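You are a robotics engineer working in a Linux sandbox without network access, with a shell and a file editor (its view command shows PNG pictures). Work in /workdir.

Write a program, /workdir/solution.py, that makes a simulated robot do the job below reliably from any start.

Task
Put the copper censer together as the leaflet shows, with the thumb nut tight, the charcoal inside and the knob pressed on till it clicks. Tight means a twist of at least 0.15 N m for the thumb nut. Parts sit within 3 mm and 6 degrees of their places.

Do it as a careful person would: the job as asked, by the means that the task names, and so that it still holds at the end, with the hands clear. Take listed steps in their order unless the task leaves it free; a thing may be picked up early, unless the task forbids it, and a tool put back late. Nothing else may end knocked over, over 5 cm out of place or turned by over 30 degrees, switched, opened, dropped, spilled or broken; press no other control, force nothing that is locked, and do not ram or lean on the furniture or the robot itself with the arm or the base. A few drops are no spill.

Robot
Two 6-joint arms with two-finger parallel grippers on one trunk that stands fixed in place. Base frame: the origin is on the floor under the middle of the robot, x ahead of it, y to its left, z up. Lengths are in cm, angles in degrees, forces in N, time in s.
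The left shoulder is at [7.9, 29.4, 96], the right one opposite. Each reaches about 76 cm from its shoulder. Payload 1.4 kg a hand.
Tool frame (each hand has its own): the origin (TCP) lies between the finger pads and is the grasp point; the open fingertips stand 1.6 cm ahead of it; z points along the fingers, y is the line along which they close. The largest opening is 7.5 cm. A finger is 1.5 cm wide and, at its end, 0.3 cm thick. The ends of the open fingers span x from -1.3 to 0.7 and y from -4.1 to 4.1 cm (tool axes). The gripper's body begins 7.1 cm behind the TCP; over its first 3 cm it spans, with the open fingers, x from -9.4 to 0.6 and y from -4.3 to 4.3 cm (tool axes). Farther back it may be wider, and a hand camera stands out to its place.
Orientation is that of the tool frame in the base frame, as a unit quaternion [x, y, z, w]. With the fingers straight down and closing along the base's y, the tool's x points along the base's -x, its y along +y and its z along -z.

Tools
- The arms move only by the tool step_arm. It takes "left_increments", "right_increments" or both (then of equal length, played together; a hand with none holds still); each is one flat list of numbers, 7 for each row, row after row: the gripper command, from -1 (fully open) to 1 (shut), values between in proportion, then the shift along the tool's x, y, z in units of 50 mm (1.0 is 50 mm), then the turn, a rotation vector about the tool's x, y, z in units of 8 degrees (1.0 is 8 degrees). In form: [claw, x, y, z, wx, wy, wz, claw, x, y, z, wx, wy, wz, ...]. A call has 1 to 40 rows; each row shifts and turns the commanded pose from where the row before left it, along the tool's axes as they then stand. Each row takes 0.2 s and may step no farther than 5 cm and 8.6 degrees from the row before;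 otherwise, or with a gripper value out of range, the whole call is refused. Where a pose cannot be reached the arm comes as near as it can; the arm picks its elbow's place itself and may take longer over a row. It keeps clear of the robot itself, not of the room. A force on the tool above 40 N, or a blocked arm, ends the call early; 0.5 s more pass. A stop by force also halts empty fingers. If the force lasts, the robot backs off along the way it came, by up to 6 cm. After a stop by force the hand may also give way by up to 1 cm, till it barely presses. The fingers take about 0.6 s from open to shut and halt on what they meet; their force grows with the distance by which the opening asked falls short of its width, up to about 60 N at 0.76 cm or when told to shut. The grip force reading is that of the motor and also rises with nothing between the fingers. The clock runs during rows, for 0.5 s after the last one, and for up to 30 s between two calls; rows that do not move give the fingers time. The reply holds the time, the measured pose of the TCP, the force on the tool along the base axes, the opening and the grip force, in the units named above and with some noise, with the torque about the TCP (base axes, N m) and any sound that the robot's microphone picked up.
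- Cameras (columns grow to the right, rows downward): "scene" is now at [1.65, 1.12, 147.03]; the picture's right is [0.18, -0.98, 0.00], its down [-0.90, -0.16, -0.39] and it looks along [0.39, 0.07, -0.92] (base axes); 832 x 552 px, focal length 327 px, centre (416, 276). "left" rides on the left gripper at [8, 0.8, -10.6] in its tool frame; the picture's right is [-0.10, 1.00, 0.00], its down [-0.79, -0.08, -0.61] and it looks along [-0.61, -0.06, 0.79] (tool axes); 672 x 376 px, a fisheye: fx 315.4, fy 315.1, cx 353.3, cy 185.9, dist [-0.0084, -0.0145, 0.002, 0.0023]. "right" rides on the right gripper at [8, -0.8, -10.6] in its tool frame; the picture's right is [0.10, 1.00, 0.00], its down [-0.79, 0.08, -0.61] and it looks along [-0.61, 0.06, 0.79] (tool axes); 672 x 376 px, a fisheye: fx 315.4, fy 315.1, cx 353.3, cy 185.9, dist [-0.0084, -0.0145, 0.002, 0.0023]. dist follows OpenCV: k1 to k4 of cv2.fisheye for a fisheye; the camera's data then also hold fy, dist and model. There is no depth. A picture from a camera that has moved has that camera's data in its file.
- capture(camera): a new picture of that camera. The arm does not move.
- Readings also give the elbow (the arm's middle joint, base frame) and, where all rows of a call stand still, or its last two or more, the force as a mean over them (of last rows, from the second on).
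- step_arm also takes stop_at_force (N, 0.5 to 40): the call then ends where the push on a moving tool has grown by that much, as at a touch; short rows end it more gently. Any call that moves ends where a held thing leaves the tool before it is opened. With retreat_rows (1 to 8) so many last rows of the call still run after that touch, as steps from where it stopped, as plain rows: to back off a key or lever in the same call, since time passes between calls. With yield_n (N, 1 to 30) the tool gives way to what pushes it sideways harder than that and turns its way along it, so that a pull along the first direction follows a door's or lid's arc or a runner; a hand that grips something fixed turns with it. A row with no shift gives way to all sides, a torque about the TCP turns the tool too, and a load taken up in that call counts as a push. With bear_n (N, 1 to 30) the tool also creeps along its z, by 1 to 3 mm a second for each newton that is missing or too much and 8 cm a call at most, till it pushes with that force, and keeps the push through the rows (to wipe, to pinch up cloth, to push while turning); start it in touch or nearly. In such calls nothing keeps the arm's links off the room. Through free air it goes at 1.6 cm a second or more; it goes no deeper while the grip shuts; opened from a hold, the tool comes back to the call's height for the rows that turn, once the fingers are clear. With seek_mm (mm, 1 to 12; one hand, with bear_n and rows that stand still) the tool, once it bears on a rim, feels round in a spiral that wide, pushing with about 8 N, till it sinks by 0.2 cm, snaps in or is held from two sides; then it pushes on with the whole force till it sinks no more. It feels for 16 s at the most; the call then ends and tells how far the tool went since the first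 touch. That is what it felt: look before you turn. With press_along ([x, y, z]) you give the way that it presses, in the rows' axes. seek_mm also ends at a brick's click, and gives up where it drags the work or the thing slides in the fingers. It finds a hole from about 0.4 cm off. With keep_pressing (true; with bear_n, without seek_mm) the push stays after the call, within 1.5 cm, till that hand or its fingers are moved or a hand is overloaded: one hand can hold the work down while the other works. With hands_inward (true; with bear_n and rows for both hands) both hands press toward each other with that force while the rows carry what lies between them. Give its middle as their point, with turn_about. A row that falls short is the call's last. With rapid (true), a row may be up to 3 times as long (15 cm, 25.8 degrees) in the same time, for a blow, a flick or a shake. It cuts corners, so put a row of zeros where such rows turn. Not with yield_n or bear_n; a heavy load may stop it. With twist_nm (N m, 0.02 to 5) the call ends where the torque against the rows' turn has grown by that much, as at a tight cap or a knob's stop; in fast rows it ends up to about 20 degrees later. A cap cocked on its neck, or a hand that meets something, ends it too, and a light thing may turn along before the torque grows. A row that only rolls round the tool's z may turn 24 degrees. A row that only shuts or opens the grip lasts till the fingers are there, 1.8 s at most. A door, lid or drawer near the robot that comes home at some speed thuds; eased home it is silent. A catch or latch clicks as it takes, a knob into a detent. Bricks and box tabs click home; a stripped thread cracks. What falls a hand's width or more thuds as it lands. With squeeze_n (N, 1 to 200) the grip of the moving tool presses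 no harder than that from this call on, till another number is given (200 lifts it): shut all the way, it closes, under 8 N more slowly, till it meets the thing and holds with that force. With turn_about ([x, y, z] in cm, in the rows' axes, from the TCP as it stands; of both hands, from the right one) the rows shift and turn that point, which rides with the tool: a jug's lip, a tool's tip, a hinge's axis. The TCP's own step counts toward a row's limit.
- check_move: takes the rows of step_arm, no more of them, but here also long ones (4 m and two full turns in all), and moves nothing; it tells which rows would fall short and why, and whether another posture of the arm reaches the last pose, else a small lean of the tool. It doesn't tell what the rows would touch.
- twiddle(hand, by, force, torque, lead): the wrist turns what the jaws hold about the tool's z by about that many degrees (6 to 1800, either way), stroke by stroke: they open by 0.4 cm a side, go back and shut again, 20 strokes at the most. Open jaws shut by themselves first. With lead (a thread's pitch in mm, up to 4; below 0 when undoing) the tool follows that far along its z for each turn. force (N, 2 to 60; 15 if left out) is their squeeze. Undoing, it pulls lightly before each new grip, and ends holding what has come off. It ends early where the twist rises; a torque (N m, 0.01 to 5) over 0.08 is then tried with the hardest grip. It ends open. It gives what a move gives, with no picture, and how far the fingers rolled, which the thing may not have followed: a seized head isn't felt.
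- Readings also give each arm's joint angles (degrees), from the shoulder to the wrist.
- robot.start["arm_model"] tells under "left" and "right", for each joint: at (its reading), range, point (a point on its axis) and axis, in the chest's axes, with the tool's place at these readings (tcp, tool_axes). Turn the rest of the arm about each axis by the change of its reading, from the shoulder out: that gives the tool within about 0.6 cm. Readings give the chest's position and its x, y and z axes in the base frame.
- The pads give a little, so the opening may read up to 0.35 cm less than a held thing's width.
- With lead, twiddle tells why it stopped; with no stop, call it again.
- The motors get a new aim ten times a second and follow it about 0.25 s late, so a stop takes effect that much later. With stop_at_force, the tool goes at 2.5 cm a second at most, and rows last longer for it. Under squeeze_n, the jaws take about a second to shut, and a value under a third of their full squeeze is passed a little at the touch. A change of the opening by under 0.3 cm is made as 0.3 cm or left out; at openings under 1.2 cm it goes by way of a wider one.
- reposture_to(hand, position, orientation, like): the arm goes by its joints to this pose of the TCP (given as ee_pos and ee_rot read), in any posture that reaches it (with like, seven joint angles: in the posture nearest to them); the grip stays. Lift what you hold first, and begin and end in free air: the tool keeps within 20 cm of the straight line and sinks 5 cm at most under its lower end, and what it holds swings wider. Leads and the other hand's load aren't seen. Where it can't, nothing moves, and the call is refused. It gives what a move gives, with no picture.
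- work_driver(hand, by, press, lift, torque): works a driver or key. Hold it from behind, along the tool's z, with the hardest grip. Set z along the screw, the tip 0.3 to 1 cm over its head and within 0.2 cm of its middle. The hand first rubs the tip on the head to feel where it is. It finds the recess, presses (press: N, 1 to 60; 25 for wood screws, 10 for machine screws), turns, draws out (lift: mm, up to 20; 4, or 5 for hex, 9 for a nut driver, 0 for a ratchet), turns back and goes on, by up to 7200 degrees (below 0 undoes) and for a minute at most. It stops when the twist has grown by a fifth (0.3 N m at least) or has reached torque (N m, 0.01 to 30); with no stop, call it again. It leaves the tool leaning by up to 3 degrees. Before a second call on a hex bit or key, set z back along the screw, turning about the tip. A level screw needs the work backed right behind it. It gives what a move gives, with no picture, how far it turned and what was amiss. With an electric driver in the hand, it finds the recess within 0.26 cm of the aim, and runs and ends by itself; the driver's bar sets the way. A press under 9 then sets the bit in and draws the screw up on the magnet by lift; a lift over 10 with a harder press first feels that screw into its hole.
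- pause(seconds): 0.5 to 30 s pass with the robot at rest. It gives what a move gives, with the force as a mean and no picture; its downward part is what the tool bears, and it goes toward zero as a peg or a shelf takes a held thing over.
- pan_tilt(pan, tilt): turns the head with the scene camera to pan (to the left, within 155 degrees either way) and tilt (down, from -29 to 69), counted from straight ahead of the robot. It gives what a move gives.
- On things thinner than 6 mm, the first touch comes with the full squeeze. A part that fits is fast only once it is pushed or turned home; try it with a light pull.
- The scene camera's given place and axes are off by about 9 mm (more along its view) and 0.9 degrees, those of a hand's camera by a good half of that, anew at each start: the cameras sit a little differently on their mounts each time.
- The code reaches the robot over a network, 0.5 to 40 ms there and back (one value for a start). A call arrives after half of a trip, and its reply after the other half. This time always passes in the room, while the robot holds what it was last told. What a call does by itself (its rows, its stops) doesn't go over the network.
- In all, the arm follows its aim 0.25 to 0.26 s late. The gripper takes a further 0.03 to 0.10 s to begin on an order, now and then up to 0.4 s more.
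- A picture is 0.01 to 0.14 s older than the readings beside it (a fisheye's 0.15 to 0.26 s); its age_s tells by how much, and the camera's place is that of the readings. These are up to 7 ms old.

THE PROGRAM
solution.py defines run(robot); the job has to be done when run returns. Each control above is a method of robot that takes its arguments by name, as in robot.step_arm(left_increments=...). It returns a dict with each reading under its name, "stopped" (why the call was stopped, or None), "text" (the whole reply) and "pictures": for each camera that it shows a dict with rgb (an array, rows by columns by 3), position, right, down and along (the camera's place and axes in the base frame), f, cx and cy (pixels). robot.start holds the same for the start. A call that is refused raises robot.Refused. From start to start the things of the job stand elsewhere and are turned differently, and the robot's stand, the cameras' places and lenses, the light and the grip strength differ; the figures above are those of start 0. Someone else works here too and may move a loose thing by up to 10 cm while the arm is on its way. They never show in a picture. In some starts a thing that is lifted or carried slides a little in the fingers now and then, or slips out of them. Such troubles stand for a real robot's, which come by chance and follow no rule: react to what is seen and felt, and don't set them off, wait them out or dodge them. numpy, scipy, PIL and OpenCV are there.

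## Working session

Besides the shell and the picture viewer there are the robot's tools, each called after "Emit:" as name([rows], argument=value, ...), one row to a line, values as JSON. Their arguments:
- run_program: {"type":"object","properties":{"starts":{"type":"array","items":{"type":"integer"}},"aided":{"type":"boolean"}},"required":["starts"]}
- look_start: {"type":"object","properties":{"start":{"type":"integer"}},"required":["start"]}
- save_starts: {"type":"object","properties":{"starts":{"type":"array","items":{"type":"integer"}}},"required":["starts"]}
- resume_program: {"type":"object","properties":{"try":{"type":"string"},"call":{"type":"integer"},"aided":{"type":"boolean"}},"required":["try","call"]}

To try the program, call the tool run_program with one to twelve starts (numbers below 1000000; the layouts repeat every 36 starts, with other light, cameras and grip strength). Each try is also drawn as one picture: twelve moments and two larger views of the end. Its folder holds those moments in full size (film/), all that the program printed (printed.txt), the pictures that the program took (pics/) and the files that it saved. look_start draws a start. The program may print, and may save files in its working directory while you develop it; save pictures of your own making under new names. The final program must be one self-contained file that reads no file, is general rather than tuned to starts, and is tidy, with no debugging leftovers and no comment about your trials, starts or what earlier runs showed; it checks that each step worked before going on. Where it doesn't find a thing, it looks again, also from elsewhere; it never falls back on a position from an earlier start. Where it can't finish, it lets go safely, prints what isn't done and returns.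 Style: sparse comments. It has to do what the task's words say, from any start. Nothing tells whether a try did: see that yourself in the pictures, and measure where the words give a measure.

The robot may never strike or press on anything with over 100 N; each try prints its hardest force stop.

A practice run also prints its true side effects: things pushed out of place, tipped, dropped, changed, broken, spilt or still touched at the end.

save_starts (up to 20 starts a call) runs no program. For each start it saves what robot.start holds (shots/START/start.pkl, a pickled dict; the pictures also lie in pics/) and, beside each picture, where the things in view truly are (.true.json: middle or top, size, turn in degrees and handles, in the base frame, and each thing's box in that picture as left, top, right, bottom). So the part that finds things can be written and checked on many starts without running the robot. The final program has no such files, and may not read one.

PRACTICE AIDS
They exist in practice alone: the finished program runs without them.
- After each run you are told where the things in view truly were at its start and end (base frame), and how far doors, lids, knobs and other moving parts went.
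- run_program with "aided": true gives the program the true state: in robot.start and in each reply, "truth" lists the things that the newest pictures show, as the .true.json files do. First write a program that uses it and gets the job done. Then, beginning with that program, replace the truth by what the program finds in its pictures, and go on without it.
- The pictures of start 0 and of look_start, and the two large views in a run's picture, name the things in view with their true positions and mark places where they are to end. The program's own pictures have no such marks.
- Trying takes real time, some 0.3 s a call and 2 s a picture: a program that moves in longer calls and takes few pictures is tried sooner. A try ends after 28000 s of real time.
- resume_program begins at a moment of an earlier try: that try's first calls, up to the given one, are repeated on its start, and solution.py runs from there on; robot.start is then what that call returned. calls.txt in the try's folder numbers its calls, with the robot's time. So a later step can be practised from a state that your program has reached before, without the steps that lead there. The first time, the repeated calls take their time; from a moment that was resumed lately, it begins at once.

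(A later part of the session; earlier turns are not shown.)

```bash
cd /workdir && cat dev/motion.py
```

```text
from collections import namedtuple

import numpy as np
import cv2
from scipy.spatial.transform import Rotation

TABLE = 74.0
UP = np.array([0.0, 0.0, 1.0])
MOVING = [0, 1, 3, 4, 5, 6]
PLAY = np.array([0.45, 0.038, 0.037, 0.95, 0.85, 0.85])
GIVE = np.array([0, 0.009, 0.005, 0.02, 0.03, 0.03])
FULL_OPEN = 7.5


def turn(v):
    return cv2.Rodrigues(np.asarray(v, float))[0]


def turn_of(R):
    return Rotation.from_matrix(R).as_rotvec()


def unit(v):
    return v / np.linalg.norm(v, axis=-1, keepdims=True)


def eased(rows):
    """Shares of a move, one for each row, slow at both ends."""
    n = int(1.4 * rows) + 1
    u = np.arange(1, n + 1) / n
    return 0.25 * u + 0.75 * u * u * (3 - 2 * u)


def attitude(yaw, lean, bank=0.0):
    """Fingers down, then leaning by `lean` degrees toward the heading `yaw`."""
    R = Rotation.from_euler('ZXY', [yaw, bank, -lean], degrees=True).as_matrix()
    return R @ np.diag([-1.0, 1.0, -1.0])


class Trouble(Exception):
    pass


class Arm:
    """One arm. Poses are true ones, as far as its camera tells; moves make up for the play in each joint."""

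    def __init__(self, link, name):
        self.link, self.name = link, name
        model = link.state['arm_model'][name]
        chest = np.array(link.state['chest position'], float)
        self.zero = np.array(model['at'])[MOVING]
        self.limits = np.array(model['range'])[MOVING]
        self.points = np.array(model['point'])[MOVING] + chest
        self.axes = unit(np.array(model['axis'])[MOVING])
        self.tcp = np.array(model['tcp']) + chest
        self.tool = Rotation.from_matrix(np.array(model['tool_axes']).T).as_matrix()
        self.base = self.points[0, :2]
        self.side = 1 if self.base[1] > 0 else -1
        self.claw = -1.0
        self.shift, self.twist = np.zeros(3), np.zeros(3)
        self.sag, self.stiffness, self.weight = np.zeros(6), np.ones(6), 0.0
        self.doubt = np.diag(np.r_[[0.5] * 3, [0.05] * 3] ** 2)
        self.load = self.hold = self.style = self.mount = self.grey = None
        self.read()
        self.aim, self.seen_from = self.q.copy(), self.p

    def chain(self, q):
        """The tool's pose as the motors tell it, with each joint's axis and a point on that."""
        R, t, axes, points = np.eye(3), np.zeros(3), [], []
        for a, p, d in zip(self.axes, self.points, np.radians(q - self.zero)):
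            axes.append(R @ a)
            points.append(R @ p + t)
            Q = turn(a * d)
            t, R = t + R @ (p - Q @ p), R @ Q
        return R @ self.tcp + t, R @ self.tool, np.array(axes), np.array(points)

    def jacobian(self, q):
        p, R, axes, points = self.chain(q)
        return p + self.shift, turn(self.twist @ axes[3:]) @ R, np.vstack([np.cross(axes, p - points).T, axes.T])

    def fk(self, q):
        p, R, axes, _ = self.chain(q)
        return p + self.shift, turn(self.twist @ axes[3:]) @ R

    def ik(self, p, R, q=None, spare=0.0):
        """Joint angles for a pose, or None where it is out of reach."""
        q = np.array([-self.side * self.heading(p), 25, 90, 55, 90, 0] if q is None else q, float)
        weight = np.array([1, 1, 1, 20, 20, 20.0])
        low, high = self.limits[:, 0] + 2 + spare, self.limits[:, 1] - 2 - spare
        low[2] = 24 + 2 * spare
        for _ in range(25):
            p0, R0, J = self.jacobian(q)
            e, J = np.r_[p - p0, turn_of(R @ R0.T)] * weight, J * weight[:, None]
            if np.abs(e).max() < 2e-3:
                return q
            d = np.degrees(np.linalg.solve(J.T @ J + 0.05 * np.eye(6), J.T @ e))
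            q = np.clip(q + d * min(1, 25 / np.abs(d).max()), low, high)
        return None

    def heading(self, p):
        return np.degrees(np.arctan2(p[1] - self.base[1], p[0] - self.base[0]))

    def read(self):
        """Take the readings; the TCP's and the elbow's places refine the rounded joint angles."""
        s, n = self.link.state, self.name
        q = np.array(s[n + '_joint angles'])[MOVING]
        p, R, axes, points = self.chain(q)
        elbow = np.zeros((3, 6))
        elbow[:, :2] = np.cross(axes[:2], points[2] - points[:2]).T
        read = Rotation.from_quat(s[n + '_ee_rot']).as_matrix()
        A = np.vstack([np.cross(axes, p - points).T / 0.01, axes.T / 7e-4, elbow / 0.015, np.eye(6) / 5e-4])
        b = np.r_[(s[n + '_ee_pos'] - p) / 0.01, turn_of(read @ R.T) / 7e-4,
                  (s[n + '_elbow'] - points[2]) / 0.015, np.zeros(6)]
        self.q = q + np.degrees(np.linalg.lstsq(A, b, rcond=None)[0])
        self.p, self.R = self.fk(self.q)
        self.width = s[n + '_gripper_width']

    def correct(self, shift, twist):
        self.shift = self.shift + shift
        self.twist = self.twist + np.linalg.solve(self.chain(self.q)[2][3:].T, twist)
        self.p, self.R = self.fk(self.q)

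    def held(self):
        return self.hold.moved(self.R, self.p)

    def play(self, aims, **options):
        """Send a list of joint aims as rows."""
        for i in range(0, len(aims), 40):
            rows, (p0, R0) = [], self.chain(self.aim)[:2]
            for q in aims[i:i + 40]:
                p, R = self.chain(q)[:2]
                rows += [self.claw, *(R0.T @ (p - p0) / 5), *(np.degrees(turn_of(R0.T @ R)) / 8)]
                p0, R0 = p, R
            stopped = self.link.call('step_arm', **{self.name + '_increments': [float(v) for v in rows]}, **options)['stopped']
            self.aim = self.q.copy() if stopped else q
            self.check_load('left the tool' in (stopped or ''))
            if stopped:
                raise Trouble(stopped)

    def check_load(self, lost=False):
        if self.load and (lost or self.width < 0.5 * GRIPS[self.load.name].width):
            name, self.load, self.hold = self.load.name, None, None
            self.bear(0)
            raise Trouble(f'the {NAMES[name]} slipped out of the fingers')

    def bear(self, weight):
        self.sag = self.sag + GIVE * self.jacobian(self.q)[2][2] * (weight - self.weight)
        self.weight = weight

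    def usual_play(self, q):
        """Each joint's play; at the shoulder and the elbow it grows with the load that they bear."""
        p, _, _, points = self.chain(q)
        play = PLAY.copy()
        play[1:3] *= np.maximum(np.linalg.norm((p - points[1:3])[:, :2], axis=1), 18) * (1 + self.weight / 30)
        return play

    def follow(self, path, free=True, force=0.0):
        """Run through a joint path, leading each joint by its play in the way that it goes; press down with `force`."""
        start, begun, path = self.q.copy(), self.p, np.array(path)
        idle = np.abs(path - start).max(0) < 0.15
        lead = self.aim - start - self.sag + GIVE * self.jacobian(start)[2][2] * force
        anchor, aims = start.copy(), []
        for q in path:
            going, play = np.abs(q - anchor) > 0.06, self.usual_play(q) * self.stiffness
            wanted = np.where(going, np.sign(q - anchor) * play, np.clip(lead, -play, play))
            lead = lead + np.clip(wanted * ~idle - lead, -2.5, 2.5)
            anchor = np.where(going, q, anchor)
            aims.append(np.where(idle, start, q) + self.sag + lead - GIVE * self.jacobian(q)[2][2] * force)
        self.play(self.in_steps(aims + aims[-1:]))
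        if free:
            late = path[-1] - (path[-4] if len(path) > 3 else start)
            driven = ~idle & (np.abs(late) > 0.15) & (np.sign(late) == np.sign(lead))
            off = self.aim - self.q - self.sag
            miss = np.where(driven, path[-1] - self.q, off - np.clip(off, -1.3 * play, 1.3 * play))
            share = np.where(driven, np.clip(np.linalg.norm(self.p - begun) / 15, 0.2, 0.7), 0.7)
            self.sag = self.sag + (0.7 + share) / 2 * miss
            self.stiffness = np.clip(self.stiffness * (1 + np.sign(lead) * (0.7 - share) / 2 * miss / play), 0.6, 1.5)

    def in_steps(self, aims):
        out, last = [], self.aim
        for q in aims:
            (p0, R0), (p1, R1) = self.fk(last), self.fk(q)
            n = int(max(np.linalg.norm(p1 - p0) / 4.5, np.degrees(np.linalg.norm(turn_of(R0.T @ R1))) / 8)) + 1
            out += [last + (q - last) * (k + 1) / n for k in range(n)]
            last = q
        return out

    def line(self, p, R, step, q=None):
        """Joint path along a straight line, eased at both ends; None where part of it is out of reach."""
        q = self.q if q is None else q
        p0, R0 = self.fk(q)
        w = turn_of(R @ R0.T)
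        path = []
        for u in eased(max(np.linalg.norm(p - p0) / step, np.degrees(np.linalg.norm(w)) / (2.0 + step))):
            q = self.ik(p0 + u * (p - p0), turn(u * w) @ R0, q)
            if q is None:
                return None
            path.append(q)
        return path

    def sweep(self, goal, step=3.0, q=None):
        """Joint path straight in the joints."""
        q = self.q if q is None else q
        rows = max(np.linalg.norm(self.fk(goal)[0] - self.fk(q)[0]) / step, np.abs(goal - q).max() / (2.0 + step))
        return [q + u * (goal - q) for u in eased(rows)]

    def way(self, p, R, step, q=None):
        """A straight line where the arm can follow one, else a sweep; None where the pose is out of reach."""
        goal = self.ik(p, R)
        return self.line(p, R, step, q) or (None if goal is None else self.sweep(goal, step, q))

    def orbit(self, centre, roll, p, R, rise=0.0, step=8):
        """Joint path that turns the pose (p, R) about an upright axis till the hand's roll is about `roll`."""
        path, q, angle = [], self.q, self.roll() - roll
        off, askew = self.p - p, turn_of(self.R @ R.T)
        for u in eased(abs(angle) / step):
            Q, fade = turn(np.radians(angle) * u * UP), max(1 - 2 * u, 0)
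            q = self.ik(centre + Q @ (p + fade * off - centre) + UP * rise * u, Q @ turn(fade * askew) @ R, q)
            if q is None:
                break
            path.append(q)
        if not path:
            raise Trouble(f'the {self.name} arm has no room to turn')
        return path

    def roll(self):
        """The last joint's angle, clockwise as the hand looks."""
        return self.q[5] * np.sign(self.axes[5] @ self.tool[:, 2])

    def yaw(self):
        return np.degrees(np.arctan2(-self.R[0, 1], self.R[1, 1]))

    def go(self, p, R, step=1.5, free=True):
        path = self.way(p, R, step)
        if path is None:
            raise Trouble(f'the {self.name} arm cannot reach {np.round(p, 1)}')
        self.follow(path, free)

    def turns_to(self, point, goal):
        """The turns of the shoulder and the wrist alone that bring a point of the tool (tool axes) to `goal`."""
        q = self.q.copy()
        for _ in range(4):
            p, R, J = self.jacobian(q)
            J = J[:3] + np.cross(J[3:].T, R @ point).T
            q[[1, 3, 4]] += np.degrees(np.linalg.solve(J[:, [1, 3, 4]], goal - p - R @ point))
        return q - self.q

    def nudge(self, point, goal, within=0.05, tries=6):
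        """Set the wrist so that the shoulder alone will lower a point to `goal`. A run-up makes joints stop truly."""
        for done in range(tries):
            need = self.turns_to(point, goal) * [0, 0, 0, 1, 1, 0]
            need *= np.abs(need) > np.degrees(within / 24)
            if not need.any():
                return done == 0
            back = np.where(np.abs(need) < 1.5, need - 2.0 * (need != 0), 0)
            rows = int(np.abs(need - back).max() / 0.7) + 1
            self.follow([self.q + back * u for u in (0.5, 1, 1) if back.any()]
                        + [self.q + back + (need - back) * min(k / rows, 1) for k in range(1, rows + 2)])
            dbg('      nudge', need[3:5], '->', self.turns_to(point, goal)[3:5], 'stiff', self.stiffness[3:5])
        return False

    def dip(self, point, z, force=4.0):
        """Take a point to the level z by the shoulder alone, on an arc that the other joints' play cannot spoil."""
        way = np.sign((self.p + self.R @ point)[2] - z)
        for first in (True, False, False, False, False):
            lever = -self.jacobian(self.q)[2][2, 1]
            left = way * np.degrees(((self.p + self.R @ point)[2] - z) / lever)
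            beyond = way * (self.aim - self.q - self.sag)[1] - self.usual_play(self.q)[1] * self.stiffness[1]
            spare = force * lever * GIVE[1] - beyond
            if left < 0.2 or spare < 0.15:
                break
            if first:
                rows = int(left / 0.45) + 2
                self.follow([self.q + way * left * (k + 1) / rows * np.eye(6)[1] for k in range(rows)], False)
            else:
                self.play([self.aim + way * min(left + 0.2, spare, 0.7) * np.eye(6)[1]] * 2)
            dbg('      dip', (self.p + self.R @ point)[2] - z, 'aim-q', (self.aim - self.q)[1], 'sag', self.sag[1], 'play', self.usual_play(self.q)[1] * self.stiffness[1])

    def stir(self, small, large, turns=2):
        """Lead the wrist round a spiral from `small` to `large` degrees, and back to where it began."""
        u = np.arange(1, 6 * turns + 1) / (6 * turns)
        angle = 2 * np.pi * (turns * u + large)
        aims = np.tile(self.aim, (len(u) + 2, 1))
        aims[:-2, 3:5] += (small + (large - small) * u[:, None]) * np.c_[np.cos(angle), np.sin(angle)]
        self.play(list(aims))

    def push(self, way, rows=2):
        """Move the aim by `way`, whatever the arm does: it gives way, so this sets how hard it presses."""
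        step = np.degrees(np.linalg.solve(self.jacobian(self.q)[2], np.r_[way, 0, 0, 0]))
        self.play([self.aim + step * (k + 1) / rows for k in range(rows)])

    def press(self, point, force):
        """Push straight down with a point of the tool: each joint's aim leads by what its share of the force needs."""
        _, R, J = self.jacobian(self.q)
        lever = -(J[:3] + np.cross(J[3:].T, R @ point).T)[2]
        load = GIVE * lever * force
        goal = self.q + self.sag + load + np.clip(load, -self.usual_play(self.q), self.usual_play(self.q))
        self.play([self.aim + u * (goal - self.aim) for u in eased(max(np.abs(goal - self.aim).max(), 2))])

    def rest(self):
        """Wait till the arm has stopped creeping."""
        for _ in range(4):
            before = self.p
            self.link.call('pause', seconds=0.5)
            self.check_load()
            if np.linalg.norm(self.p - before) < 0.06:
                break

    def grip(self, width, squeeze=200, rows=2):
        self.claw = float(np.clip(1 - 2 * width / FULL_OPEN, -1, 1))
        self.play([self.aim] * rows, squeeze_n=squeeze)


class Link:
    """The robot, with its newest readings."""

    def __init__(self, robot):
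        self.robot, self.state, self.arms, self.heard = robot, robot.start, [], ''
        self.arms = [Arm(self, 'left'), Arm(self, 'right')]

    def call(self, control, **arguments):
        try:
            reply = getattr(self.robot, control)(**arguments)
        except self.robot.Refused as refusal:
            raise Trouble(f'{control} was refused: {refusal}') from refusal
        self.heard += str(reply.get('heard', ''))
        if 'left_ee_pos' in reply:
            self.state = reply
            for arm in self.arms:
                arm.read()
        return reply
```

```bash
cd /workdir && cat dev/hands.py dev/task.py
```

```text
class Handler(Planner):
    """Takes parts up and puts them down."""

    def find(self, cam, groups):
        """Search a picture for lost groups of parts; gives those that it does not show."""
        for group in list(groups):
            at = find_on_table(cam, group, self.standing())
            if at is not None:
                shift = at - group[0].at
                for part in group:
                    part.at, part.doubt, part.lost = part.at + shift, 2.0 if self.bounds is None else 1.0, False
                dbg('found', group[0].name, at, (at - true_at(group[0].name))[:2] if group[0].name in TRUTH else '')
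        return [group for group in groups if group[0].lost]

    def survey(self):
        """Park both arms and find the parts in the scene picture; the hands look for what that does not show."""
        for arm in self.arms:
            self.park(arm)
        cam = self.scene()
        for group in self.groups():
            score = search(cam, group, 1.2, [part for part in self.standing() if part not in group])[0]
            dbg('   still', group[0].name, score)
            for part in group:
                part.lost = group[0].doubt > 3 or (score is not None and score < 0.4)
        lost = [part for part in self.parts.values() if part.lost and all(arm.load is not part for arm in self.arms)]
        groups = [[part for part in lost if part.fitted]] * self.parts['foot'].lost + [[part] for part in lost if not part.fitted]
        groups = self.find(cam, groups)
        if groups:
            groups = self.find(self.scene(50), groups)
        if self.bounds is None and self.standing():
            self.bounds = find_bounds(cam, self.standing())
        for aside in (14, 30, 0) if self.bounds else ():
            for arm in self.arms:
                if groups:
                    self.overlook(arm, aside)
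                    groups = self.find(arm.view, groups)
        if groups:
            raise Trouble('cannot find the ' + ', the '.join(NAMES[group[0].name] for group in groups))

    def overlook(self, arm, aside):
        """Look over the table with a hand's camera."""
        middle = np.array([self.bounds[0] + 15, np.mean(self.bounds[1]), TABLE])
        top = max(part.top() for part in self.parts.values())
        p = np.array([min(middle[0] - 8, 40), middle[1] * 0.5 + arm.side * aside, max(TABLE + 19, top + 8)])
        self.travel(arm, p, attitude(arm.heading(middle), 16))
        self.look(arm)

    def get_bearings(self):
        """Find the parts, then look with each hand's camera, which also shows how far the scene camera is off."""
        self.survey()
        sighted = {part: part.at.copy() for part in self.standing() if part.doubt > 1}
        for arm in self.arms:
            self.overlook(arm, 9)
        shift = np.median([part.at - at for part, at in sighted.items()] or [np.zeros(3)], 0)
        front, span, leaflet = self.bounds
        self.bounds = (front + shift[0], np.add(span, shift[1]), np.add(leaflet, shift[[0, 1, 1]]))
        self.scene_shift = self.scene_shift + shift
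        dbg('bounds', self.bounds, shift)

    def park(self, arm):
        p = np.array([20.0, arm.side * 50, 100])
        if np.linalg.norm(arm.p - p) > 5:
            if self.bounds is None:
                arm.follow(arm.sweep(arm.ik(p, attitude(arm.heading(p), 15))))
            else:
                self.travel(arm, p, attitude(arm.heading(p), 15), 4.0)

    def within_reach(self, arm, p, R):
        """The pose, leaning further out where the arm would not reach it otherwise."""
        out, across, _ = attitude(arm.heading(p), 0).T * [[-1], [1], [1]]
        more = max(least_lean(arm, p) - np.degrees(np.arcsin(R[:, 2] @ out)), 0)
        if arm.ik(p, R, arm.q, spare=1) is not None:
            return p, R
        for extra in np.arange(more, more + 25, 4):
            if arm.ik(p, turn(-np.radians(extra) * across) @ R, spare=1) is not None:
                return p, turn(-np.radians(extra) * across) @ R
        return p, R

    def travel(self, arm, p, R, step=2.5):
        """Go to a pose by the lowest way that is clear."""
        for other in self.arms:
            if other is not arm and np.linalg.norm(p[:2] - [20, arm.side * 50]) > 5:
                self.park(other)
        balls = hand_balls(max(arm.width, FULL_OPEN * (1 - arm.claw) / 2), arm.hold)
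        (p, R), best = self.within_reach(arm, p, R), None
        for z in np.arange(min(arm.p[2], p[2]), max(TABLE + 33, p[2] + 1), 2.0):
            start, end = (np.r_[at[:2], max(z, at[2])] for at in (arm.p, p))
            rise = arm.way(*self.within_reach(arm, start, arm.R), 2.0) if start[2] > arm.p[2] + 0.1 else [arm.q]
            over = arm.ik(*self.within_reach(arm, end, R))
            if rise is None or over is None:
                continue
            across = arm.sweep(over, step, rise[-1])
            sink = arm.way(p, R, 1.5, over) if end[2] > p[2] + 0.1 else []
            if sink is None:
                continue
            ps, Rs = (np.array(v) for v in zip(*map(arm.fk, arm.sweep(over, 1.0, rise[-1]))))
            gaps = np.minimum(room(ps, Rs, balls, self.standing(), self.bounds[2]),
                              (ps[:, 2:] + Rs[:, 2] @ balls[:, :3].T - balls[:, 3]).min(1) - TABLE)
            margin = np.min(gaps - np.clip(0.6 + 0.3 * np.linalg.norm(ps - p, axis=1), 0, 2.5))
            if not best or margin > best[0]:
                best = (margin, rise + across + sink)
            if margin > 0:
                break
        if not best or best[0] < -2.5:
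            raise Trouble(f'the {arm.name} arm has no clear way to {np.round(p)}')
        dbg('travel', arm.name, p, 'z', z, 'margin', round(best[0], 1), len(best[1]))
        arm.follow(best[1])
        dbg('   at', arm.p - p, np.degrees(turn_of(arm.R @ R.T)), 'sag', arm.sag)

    def sight(self, arm, part):
        if part not in self.look(arm, part):
            next(group for group in self.groups() if part in group)[0].doubt = 5.0
            raise Trouble(f'the {NAMES[part.name]} is not where it was')

    def pick(self, part, route):
        arm, grip = route.arm, GRIPS[part.name]

        def pose(above):
            return grasp_pose(part.name, part.at + UP * above, route.yaw, route.lean, route.side)

        dbg('PICK', part.name, route[2:], arm.name)
        clear = part.shape.height - grip.height + 0.8
        arm.claw = 1 - 2 * (grip.opening if part.at[2] < TABLE + 1 else grip.width + 1.2) / FULL_OPEN
        self.travel(arm, *pose(clear + 3.5))
        self.sight(arm, part)
        arm.go(*self.within_reach(arm, *pose(clear + 0.5)))
        self.sight(arm, part)
        arm.go(*pose(0.1), step=0.7)
        self.sight(arm, part)
        p, R = pose(0)
        dbg('   miss', arm.p - p)
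        if abs(arm.p[2] - p[2] - 0.05) > 0.25 or np.linalg.norm((arm.p - p)[:2]) > 0.5:
            arm.go(p, R, step=0.5)
        arm.nudge(PAD, np.r_[(p + R @ PAD)[:2], (arm.p + arm.R @ PAD)[2]], 0.15, 3)
        dbg('   miss', arm.p - p)
        arm.grip(0, grip.squeeze, 6)
        dbg('   width', arm.width, 'moved', arm.p - p)
        if abs(arm.width - grip.width) > 0.3:
            raise Trouble(f'the fingers missed the {NAMES[part.name]}')
        part.lost, part.fitted = True, part.name == 'foot'
        arm.load, arm.hold, arm.style = part, part.moved(arm.R.T, -arm.R.T @ arm.p), (route.lean, route.side)
        arm.bear(grip.weight)
        if not route.side:
            arm.hold.at[1] -= arm.hold.point(grip.height)[1]
        p, R = self.within_reach(arm, arm.p + UP * 2.0, arm.R)
        for _ in range(5):
            arm.go(p, R, step=1.0)
            dbg('   lift', arm.p - p, arm.sag)
            if arm.p[2] > p[2] - 0.7:
                break
        self.look(arm)

    def holding_pose(self, arm, at, yaw):
        """The tool's pose that has the held part stand upright at `at`."""
        lean, side = arm.style
        R = attitude(yaw, lean, -RIM_SLOPE * side)
        R = turn(np.cross(R @ arm.hold.up, UP)) @ R
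        return at - R @ arm.hold.at, R

    def let_go(self, arm, gap):
        """Let the support take the weight, then open by `gap` on either side."""
        part = arm.load
        arm.bear(0)
        arm.press(PAD, 0)
        part.at[:2], part.doubt, part.lost = arm.held().at[:2], 0.5, False
        arm.load = arm.hold = None
        arm.grip(min(arm.width + 2 * gap, FULL_OPEN), rows=4)

    def withdraw(self, arm, part):
        """Rise from a part; at first by the shoulder alone, so that the fingers do not stray sideways."""
        top = max(other.top() for other in self.standing()
                  if np.linalg.norm((other.at - part.at)[:2]) < 1)
        arm.dip(PAD, min((arm.p + arm.R @ PAD)[2] + 1.6, part.top() + 1.0))
        arm.go(*self.within_reach(arm, np.r_[arm.p[:2], max(top + 3.2, arm.p[2] + 1.0)], arm.R), step=1.0)

    def lower(self, arm, at, yaw, step=0.6, pushes=4):
        """Lower the held part till it rests at `at`; gives how far it stays above that."""
        arm.go(*self.holding_pose(arm, at - UP * 0.15, yaw), step=step, free=False)
        for _ in range(pushes):
            dbg('   lower', arm.held().at - at)
            if arm.held().at[2] < at[2] + 0.05:
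                break
            arm.push(-0.4 * UP)
        return arm.held().at[2] - at[2]

    def shift_part(self, part, route):
        self.pick(part, route)
        self.put_down(route.arm, route.end, route.end_yaw)

    def put_down(self, arm, spot, yaw):
        part = arm.load
        self.travel(arm, *self.holding_pose(arm, spot + UP * 2.0, yaw))
        self.look(arm)
        self.lower(arm, spot, yaw)
        self.look(arm)
        part.at[2] = TABLE
        self.let_go(arm, 0.6)
        self.withdraw(arm, part)
        self.sight(arm, part)

    def put_aside(self, arm):
        """Stand what the hand holds on the roomiest place that it reaches."""
        part, (lean, side) = arm.load, arm.style
        others = self.standing()
        spots, gaps = self.spots(part, others)
        cost = 3 * np.maximum(least_lean(arm, spots + UP * 9) - lean, 0) - np.minimum(gaps.min(0), 7)
        for spot in spots[np.argsort(cost + 0.02 * np.abs(np.linalg.norm(spots[:, :2] - arm.base, axis=1) - 42))[:200:4]]:
            way = self.best_yaw(arm, part.name, spot, lean, side, others, 2.0)
            if way:
                return self.put_down(arm, spot, way[1])
        raise Trouble(f'there is no room for the {NAMES[part.name]}')


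class Builder(Handler):
    """Puts the censer together."""

    def seat(self, name):
        return np.r_[self.parts['foot'].at[:2], TABLE + SEATS[name]]

    def make_room(self, site):
        """Bring the foot to the site, and move each part that the censer would bar."""
        for _ in range(8):
            moves = self.clearing_moves(site)[1]
            if not moves:
                break
            self.shift_part(*moves[0])
            if moves[0][0].name == 'foot':
                site = self.seat('foot')

    def place_foot(self):
        site = self.choose_site()
        dbg('site', site)
        self.make_room(site)
        if np.linalg.norm(site - self.seat('foot')) > 2:
            raise Trouble('the foot is not where both hands can work on it')

    def fetch(self, name):
        part = self.parts[name]
        self.make_room(self.seat('foot'))
        for _ in range(3):
            route = self.next_move(part, self.seat('foot'), self.others(part))
            if not route:
                break
            self.pick(part, route)
            if route.end[2] > TABLE + 1:
                return route
            self.put_down(route.arm, route.end, route.end_yaw)
        raise Trouble(f'there is no way to bring the {NAMES[name]} to the censer')

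    def hover(self, arm, base, z, yaw):
        """Hold the part a little above the level z, over the axis of the part `base`."""
        top = max(part.top() for part in self.groups()[0])
        self.travel(arm, *self.holding_pose(arm, np.r_[base.at[:2], max(z + 4.0, top + 2.0)], yaw))
        self.sight(arm, base)
        for _ in range(3):
            arm.go(*self.within_reach(arm, *self.holding_pose(arm, np.r_[base.at[:2], z + 1.5], yaw)), step=0.6)
            self.sight(arm, base)
            miss = arm.held().at - np.r_[base.at[:2], z + 1.5]
            dbg('   over', miss)
            if abs(miss[2]) < 0.7 and np.linalg.norm(miss[:2]) < 0.7:
                break

    def touch_down(self, arm, base, z, offset):
        arm.nudge(arm.hold.at, np.r_[base.at[:2] + offset, z], 0.06, 4)
        arm.dip(arm.hold.at, z - 0.7)

    def back_off(self, arm, base, z, yaw):
        arm.dip(arm.hold.at, z + 1.2)
        self.sight(arm, base)
        p, R = self.within_reach(arm, *self.holding_pose(arm, np.r_[base.at[:2], z + 1.5], yaw))
        if np.linalg.norm(turn_of(R @ arm.R.T)) > np.radians(3):
            arm.go(p, R)
            self.sight(arm, base)

    def peck(self, arm, base, z, yaw, test):
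        """Set the held part down at the level z, each time where it most likely goes in, till the test says so."""
        steps = np.arange(-20, 21) * 0.025
        grid = np.stack(np.meshgrid(steps, steps), -1)
        ways = attitude(arm.heading(base.at), 0)[:2, :2]
        odds = np.exp(-0.5 * ((grid @ ways / (0.2, 0.11)) ** 2).sum(-1))
        self.hover(arm, base, z, yaw)
        for _ in range(14):
            offset = grid.reshape(-1, 2)[cv2.GaussianBlur(odds, (0, 0), 3).argmax()]
            self.touch_down(arm, base, z, offset)
            tried = (arm.held().at - base.at)[:2]
            dbg('   peck', offset @ ways, '->', tried @ ways, round(arm.held().at[2] - z, 2))
            if test(arm, base, z):
                return
            odds *= 1 - 0.85 * np.exp(-(np.linalg.norm(grid - tried, axis=-1) / 0.13) ** 4)
            self.back_off(arm, base, z, yaw)
        raise Trouble(f'the {NAMES[arm.load.name]} does not go on')

    def centre(self, arm, base, z, yaw):
        """Set the held part down on the axis of `base`; what it misses by is made up for the next time."""
        offset = np.zeros(2)
        self.hover(arm, base, z, yaw)
        for attempt in range(12):
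            self.touch_down(arm, base, z, offset)
            dbg('   peck', offset, '->', arm.held().at - np.r_[base.at[:2], z])
            aside, above = self.miss(arm, base, z)
            if above < 0.3 and aside < 0.11 + 0.015 * attempt:
                return
            offset = np.clip(offset - 0.7 * (arm.held().at - base.at)[:2], -0.5, 0.5)
            self.back_off(arm, base, z, yaw)
        raise Trouble(f'the {NAMES[arm.load.name]} does not come to the middle')

    def miss(self, arm, base, z):
        """Look how far the held part is from the level z on the axis of `base`: sideways and upward."""
        self.sight(arm, base)
        miss = arm.held().at - np.r_[base.at[:2], z]
        dbg('   MISS', miss, tell(arm.load.name, base.name))
        return np.linalg.norm(miss[:2]), miss[2]

    def sunk(self, arm, base, z):
        if arm.held().at[2] > z - 0.4:
            arm.stir(1.0, 1.8)
            dbg('   stirred', arm.held().at - np.r_[base.at[:2], z])
        if arm.held().at[2] > z - 0.4:
            return False
        aside, above = self.miss(arm, base, z)
        return above < -0.4 and aside < 0.6

    def caught(self, arm, base, z):
        """Turn the nut on the rod's tip; a light pull then tells whether the thread has taken it."""
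        arm.stir(1.0, 1.8)
        arm.follow(arm.orbit(arm.held().at, STROKE, arm.p, arm.R, -0.15), False)
        level = arm.held().at[2]
        arm.dip(arm.hold.at, level + 1.0)
        dbg('   pull', level - z, arm.held().at[2] - level)
        return arm.held().at[2] < level + 0.55

    def clicked(self, arm, base, z):
        """Press the knob ever harder till it clicks."""
        self.link.heard = ''
        arm.stir(1.0, 1.8)
        for force in (10, 16, 22):
            if 'snap' in self.link.heard or 'click' in self.link.heard:
                break
            arm.press(arm.hold.at, force)
            dbg('   press', force, arm.held().at - np.r_[base.at[:2], z])
        arm.press(arm.hold.at, 12)
        arm.press(arm.hold.at, 1)
        aside, above = self.miss(arm, base, z)
        return above < -0.5 and aside < 0.5

    def sits(self, arm, part):
        """Look at a part on the censer, if need be also from lower down, and tell whether it is in its place."""
        for again in (False, True):
            if again:
                back = attitude(arm.yaw(), 0)[:, 0]
                arm.go(*self.within_reach(arm, arm.p + 3 * back + 0.5 * UP, attitude(arm.yaw(), max(arm.style[0] + 5, 28))))
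            self.sight(arm, part)
            free = (0.3, 0.3, 0.02) if part.name in ('pan', 'disc') else 0.3
            seen, share = fit_body(arm.view, part, self.others(part), free, 0.2 if part.name in ('pan', 'disc') else 4)
            miss, tilt = seen.at - part.at, np.degrees(np.linalg.norm(seen.up[:2]))
            dbg('   SITS', part.name, miss, 'tilt', round(tilt, 1), round(share, 2), tell(part.name, 'bowl' if SEATS[part.name] > 8 else 'foot'))
            if share > 0.35 and (part.name in THREADED or np.linalg.norm(miss) < 0.2 and tilt < 4.5):
                return True
        if share < 0.25:
            part.fitted, part.lost = False, True
            raise Trouble(f'the {NAMES[part.name]} is not on the censer')
        part.at = part.at + miss
        return False

    def fit(self, name, insert):
        """Fetch a part, put it on and let go; it is gripped anew for as long as it does not sit right."""
        part, route = self.parts[name], self.fetch(name)
        for _ in range(4):
            insert(route.arm, route.end_yaw)
            part.at[2] = TABLE + SEATS[name]
            self.let_go(route.arm, GRIPS[name].release)
            part.fitted = True
            self.withdraw(route.arm, part)
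            part.at = self.seat(name)
            if self.sits(route.arm, part):
                checkpoint(self)
                return
            self.pick(part, route._replace(yaw=route.end_yaw))
        raise Trouble(f'the {NAMES[name]} does not sit right')

    def thread(self, arm, yaw):
        name, foot = arm.load.name, self.parts['foot']
        self.peck(arm, foot, TABLE + ROD, yaw, self.sunk)
        arm.grip(0, GRIPS[name].squeeze / 4)
        self.lower(arm, self.seat(name), yaw)
        self.miss(arm, foot, TABLE + SEATS[name])

    def set_in(self, arm, yaw):
        self.centre(arm, self.parts['bowl'], TABLE + SEATS[arm.load.name], yaw)

    def cover(self, arm, yaw):
        self.peck(arm, self.parts['bowl'], self.parts['bowl'].top(), yaw, self.sunk)

    def press_on(self, arm, yaw):
        self.peck(arm, self.parts['lid'], self.parts['lid'].top(), yaw, self.clicked)

    def start_nut(self):
        route = self.fetch('nut')
        nut, foot = self.parts['nut'], self.parts['foot']
        self.peck(route.arm, foot, TABLE + ROD, route.end_yaw, self.caught)
        self.let_go(route.arm, GRIPS['nut'].release)
        nut.at, nut.fitted = np.r_[foot.at[:2], TABLE + ROD - 0.22], True

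    def stroke(self, arm, angle, force, look):
        """Roll back, grip the nut and turn it by `angle`, pressing down with `force`; gives the twist read at the end."""
        nut, grip = self.parts['nut'], GRIPS['nut']
        pose = grasp_pose('nut', nut.at - UP * 0.1, arm.yaw(), grip.lean, 0)
        arm.follow(arm.orbit(nut.at, STROKE - angle, *pose), False)
        if look:
            self.sight(arm, nut)
        if abs((arm.p + arm.R @ PAD - nut.at)[2] - grip.height + 0.1) > 0.25:
            arm.dip(PAD, nut.at[2] + grip.height - 0.1)
        arm.nudge(PAD, np.r_[nut.at[:2], (arm.p + arm.R @ PAD)[2]], 0.25, 2)
        miss = arm.p + arm.R @ PAD - nut.at
        arm.grip(0, grip.squeeze, 5)
        if abs(arm.width - grip.width) > 0.3:
            raise Trouble('the fingers missed the thumb nut')
        if force:
            arm.press(PAD, force)
        begun = arm.roll()
        arm.follow(arm.orbit(nut.at, STROKE, arm.p, arm.R, -0.12, 4 if force else 8), False, force)
        twist = self.link.state[arm.name + '_ft_torque'][2]
        nut.at[2] = max(nut.at[2] - PITCH * (arm.roll() - begun) / 360, TABLE + SEATS['nut'])
        dbg('   stroke', force, round(arm.roll() - begun), 'pad', miss, 'twist', twist, 'lag', (arm.aim - arm.q - arm.sag)[5].round(2), tell('nut', 'foot') if look else '')
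        arm.press(PAD, 0)
        arm.grip(TURNING_WIDTH, rows=3)
        return twist

    def holds_twist(self, arm, idle):
        """The foot would spin before the nut is tight, so these short strokes press it onto the table."""
        good = 0
        for force in (12, 12, 18, 18):
            twist = self.stroke(arm, 55, force, True) - idle
            good += twist > TIGHT + 0.08
            if good == 2 or twist < 0.08:
                break
        return good == 2

    def tighten(self):
        nut, lean = self.parts['nut'], GRIPS['nut'].lean
        arm = min(self.arms, key=lambda arm: np.linalg.norm(arm.p - nut.at))
        if np.linalg.norm(arm.p - nut.at) > 4:
            arm = min(self.arms, key=lambda arm: np.linalg.norm(nut.at[:2] - arm.base))
            arm.claw = 1 - 2 * TURNING_WIDTH / FULL_OPEN
            self.travel(arm, *grasp_pose('nut', nut.at + UP * 4, arm.heading(nut.at), lean, 0))
            self.sight(arm, nut)
            arm.go(*grasp_pose('nut', nut.at, arm.heading(nut.at), lean, 0), step=0.7)
        for stroke in range(22):
            near = nut.at[2] < TABLE + SEATS['nut'] + 0.2
            twist = self.stroke(arm, 2 * STROKE, 0, near or stroke % 2 == 0)
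            idle = np.median(self.twists or [0.08])
            if not near:
                self.twists.append(twist)
            if (twist > idle + 0.06 or nut.at[2] == TABLE + SEATS['nut']) and self.holds_twist(arm, idle):
                nut.at = self.seat('nut')
                self.withdraw(arm, nut)
                self.look(arm); dbg('TIGHT', tell('nut', 'foot')); checkpoint(self)
                return
        raise Trouble('the thumb nut does not get tight')

    def recover(self):
        """Free the hands and look for everything anew."""
        for arm in self.arms:
            if not arm.load:
                arm.press(PAD, 0)
                arm.grip(np.clip(arm.width + 1.2, 2.5, FULL_OPEN), rows=4)
        self.survey()
        for arm in self.arms:
            if arm.load:
                self.put_aside(arm)

    def persist(self, step, *arguments):
        for attempt in range(6):
            try:
                if attempt:
                    self.recover()
                return step(*arguments)
            except Trouble as trouble:
                dbg('RETRY', trouble)
                if attempt == 5:
                    raise

    def steps(self):
        return [('find the parts', self.get_bearings),
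                ('stand the foot within reach', self.place_foot),
                ('put the stem on the rod', self.fit, 'stem', self.thread),
                ('put the ash dish on the rod', self.fit, 'dish', self.thread),
                ('put the bowl on the rod', self.fit, 'bowl', self.thread),
                ('start the thumb nut', self.start_nut),
                ('tighten the thumb nut', self.tighten),
                ('stand the fire pan in the bowl', self.fit, 'pan', self.set_in),
                ('lay the charcoal on the pan', self.fit, 'disc', self.set_in),
                ('put the lid on', self.fit, 'lid', self.cover),
                ('press the knob on', self.fit, 'knob', self.press_on)]
```

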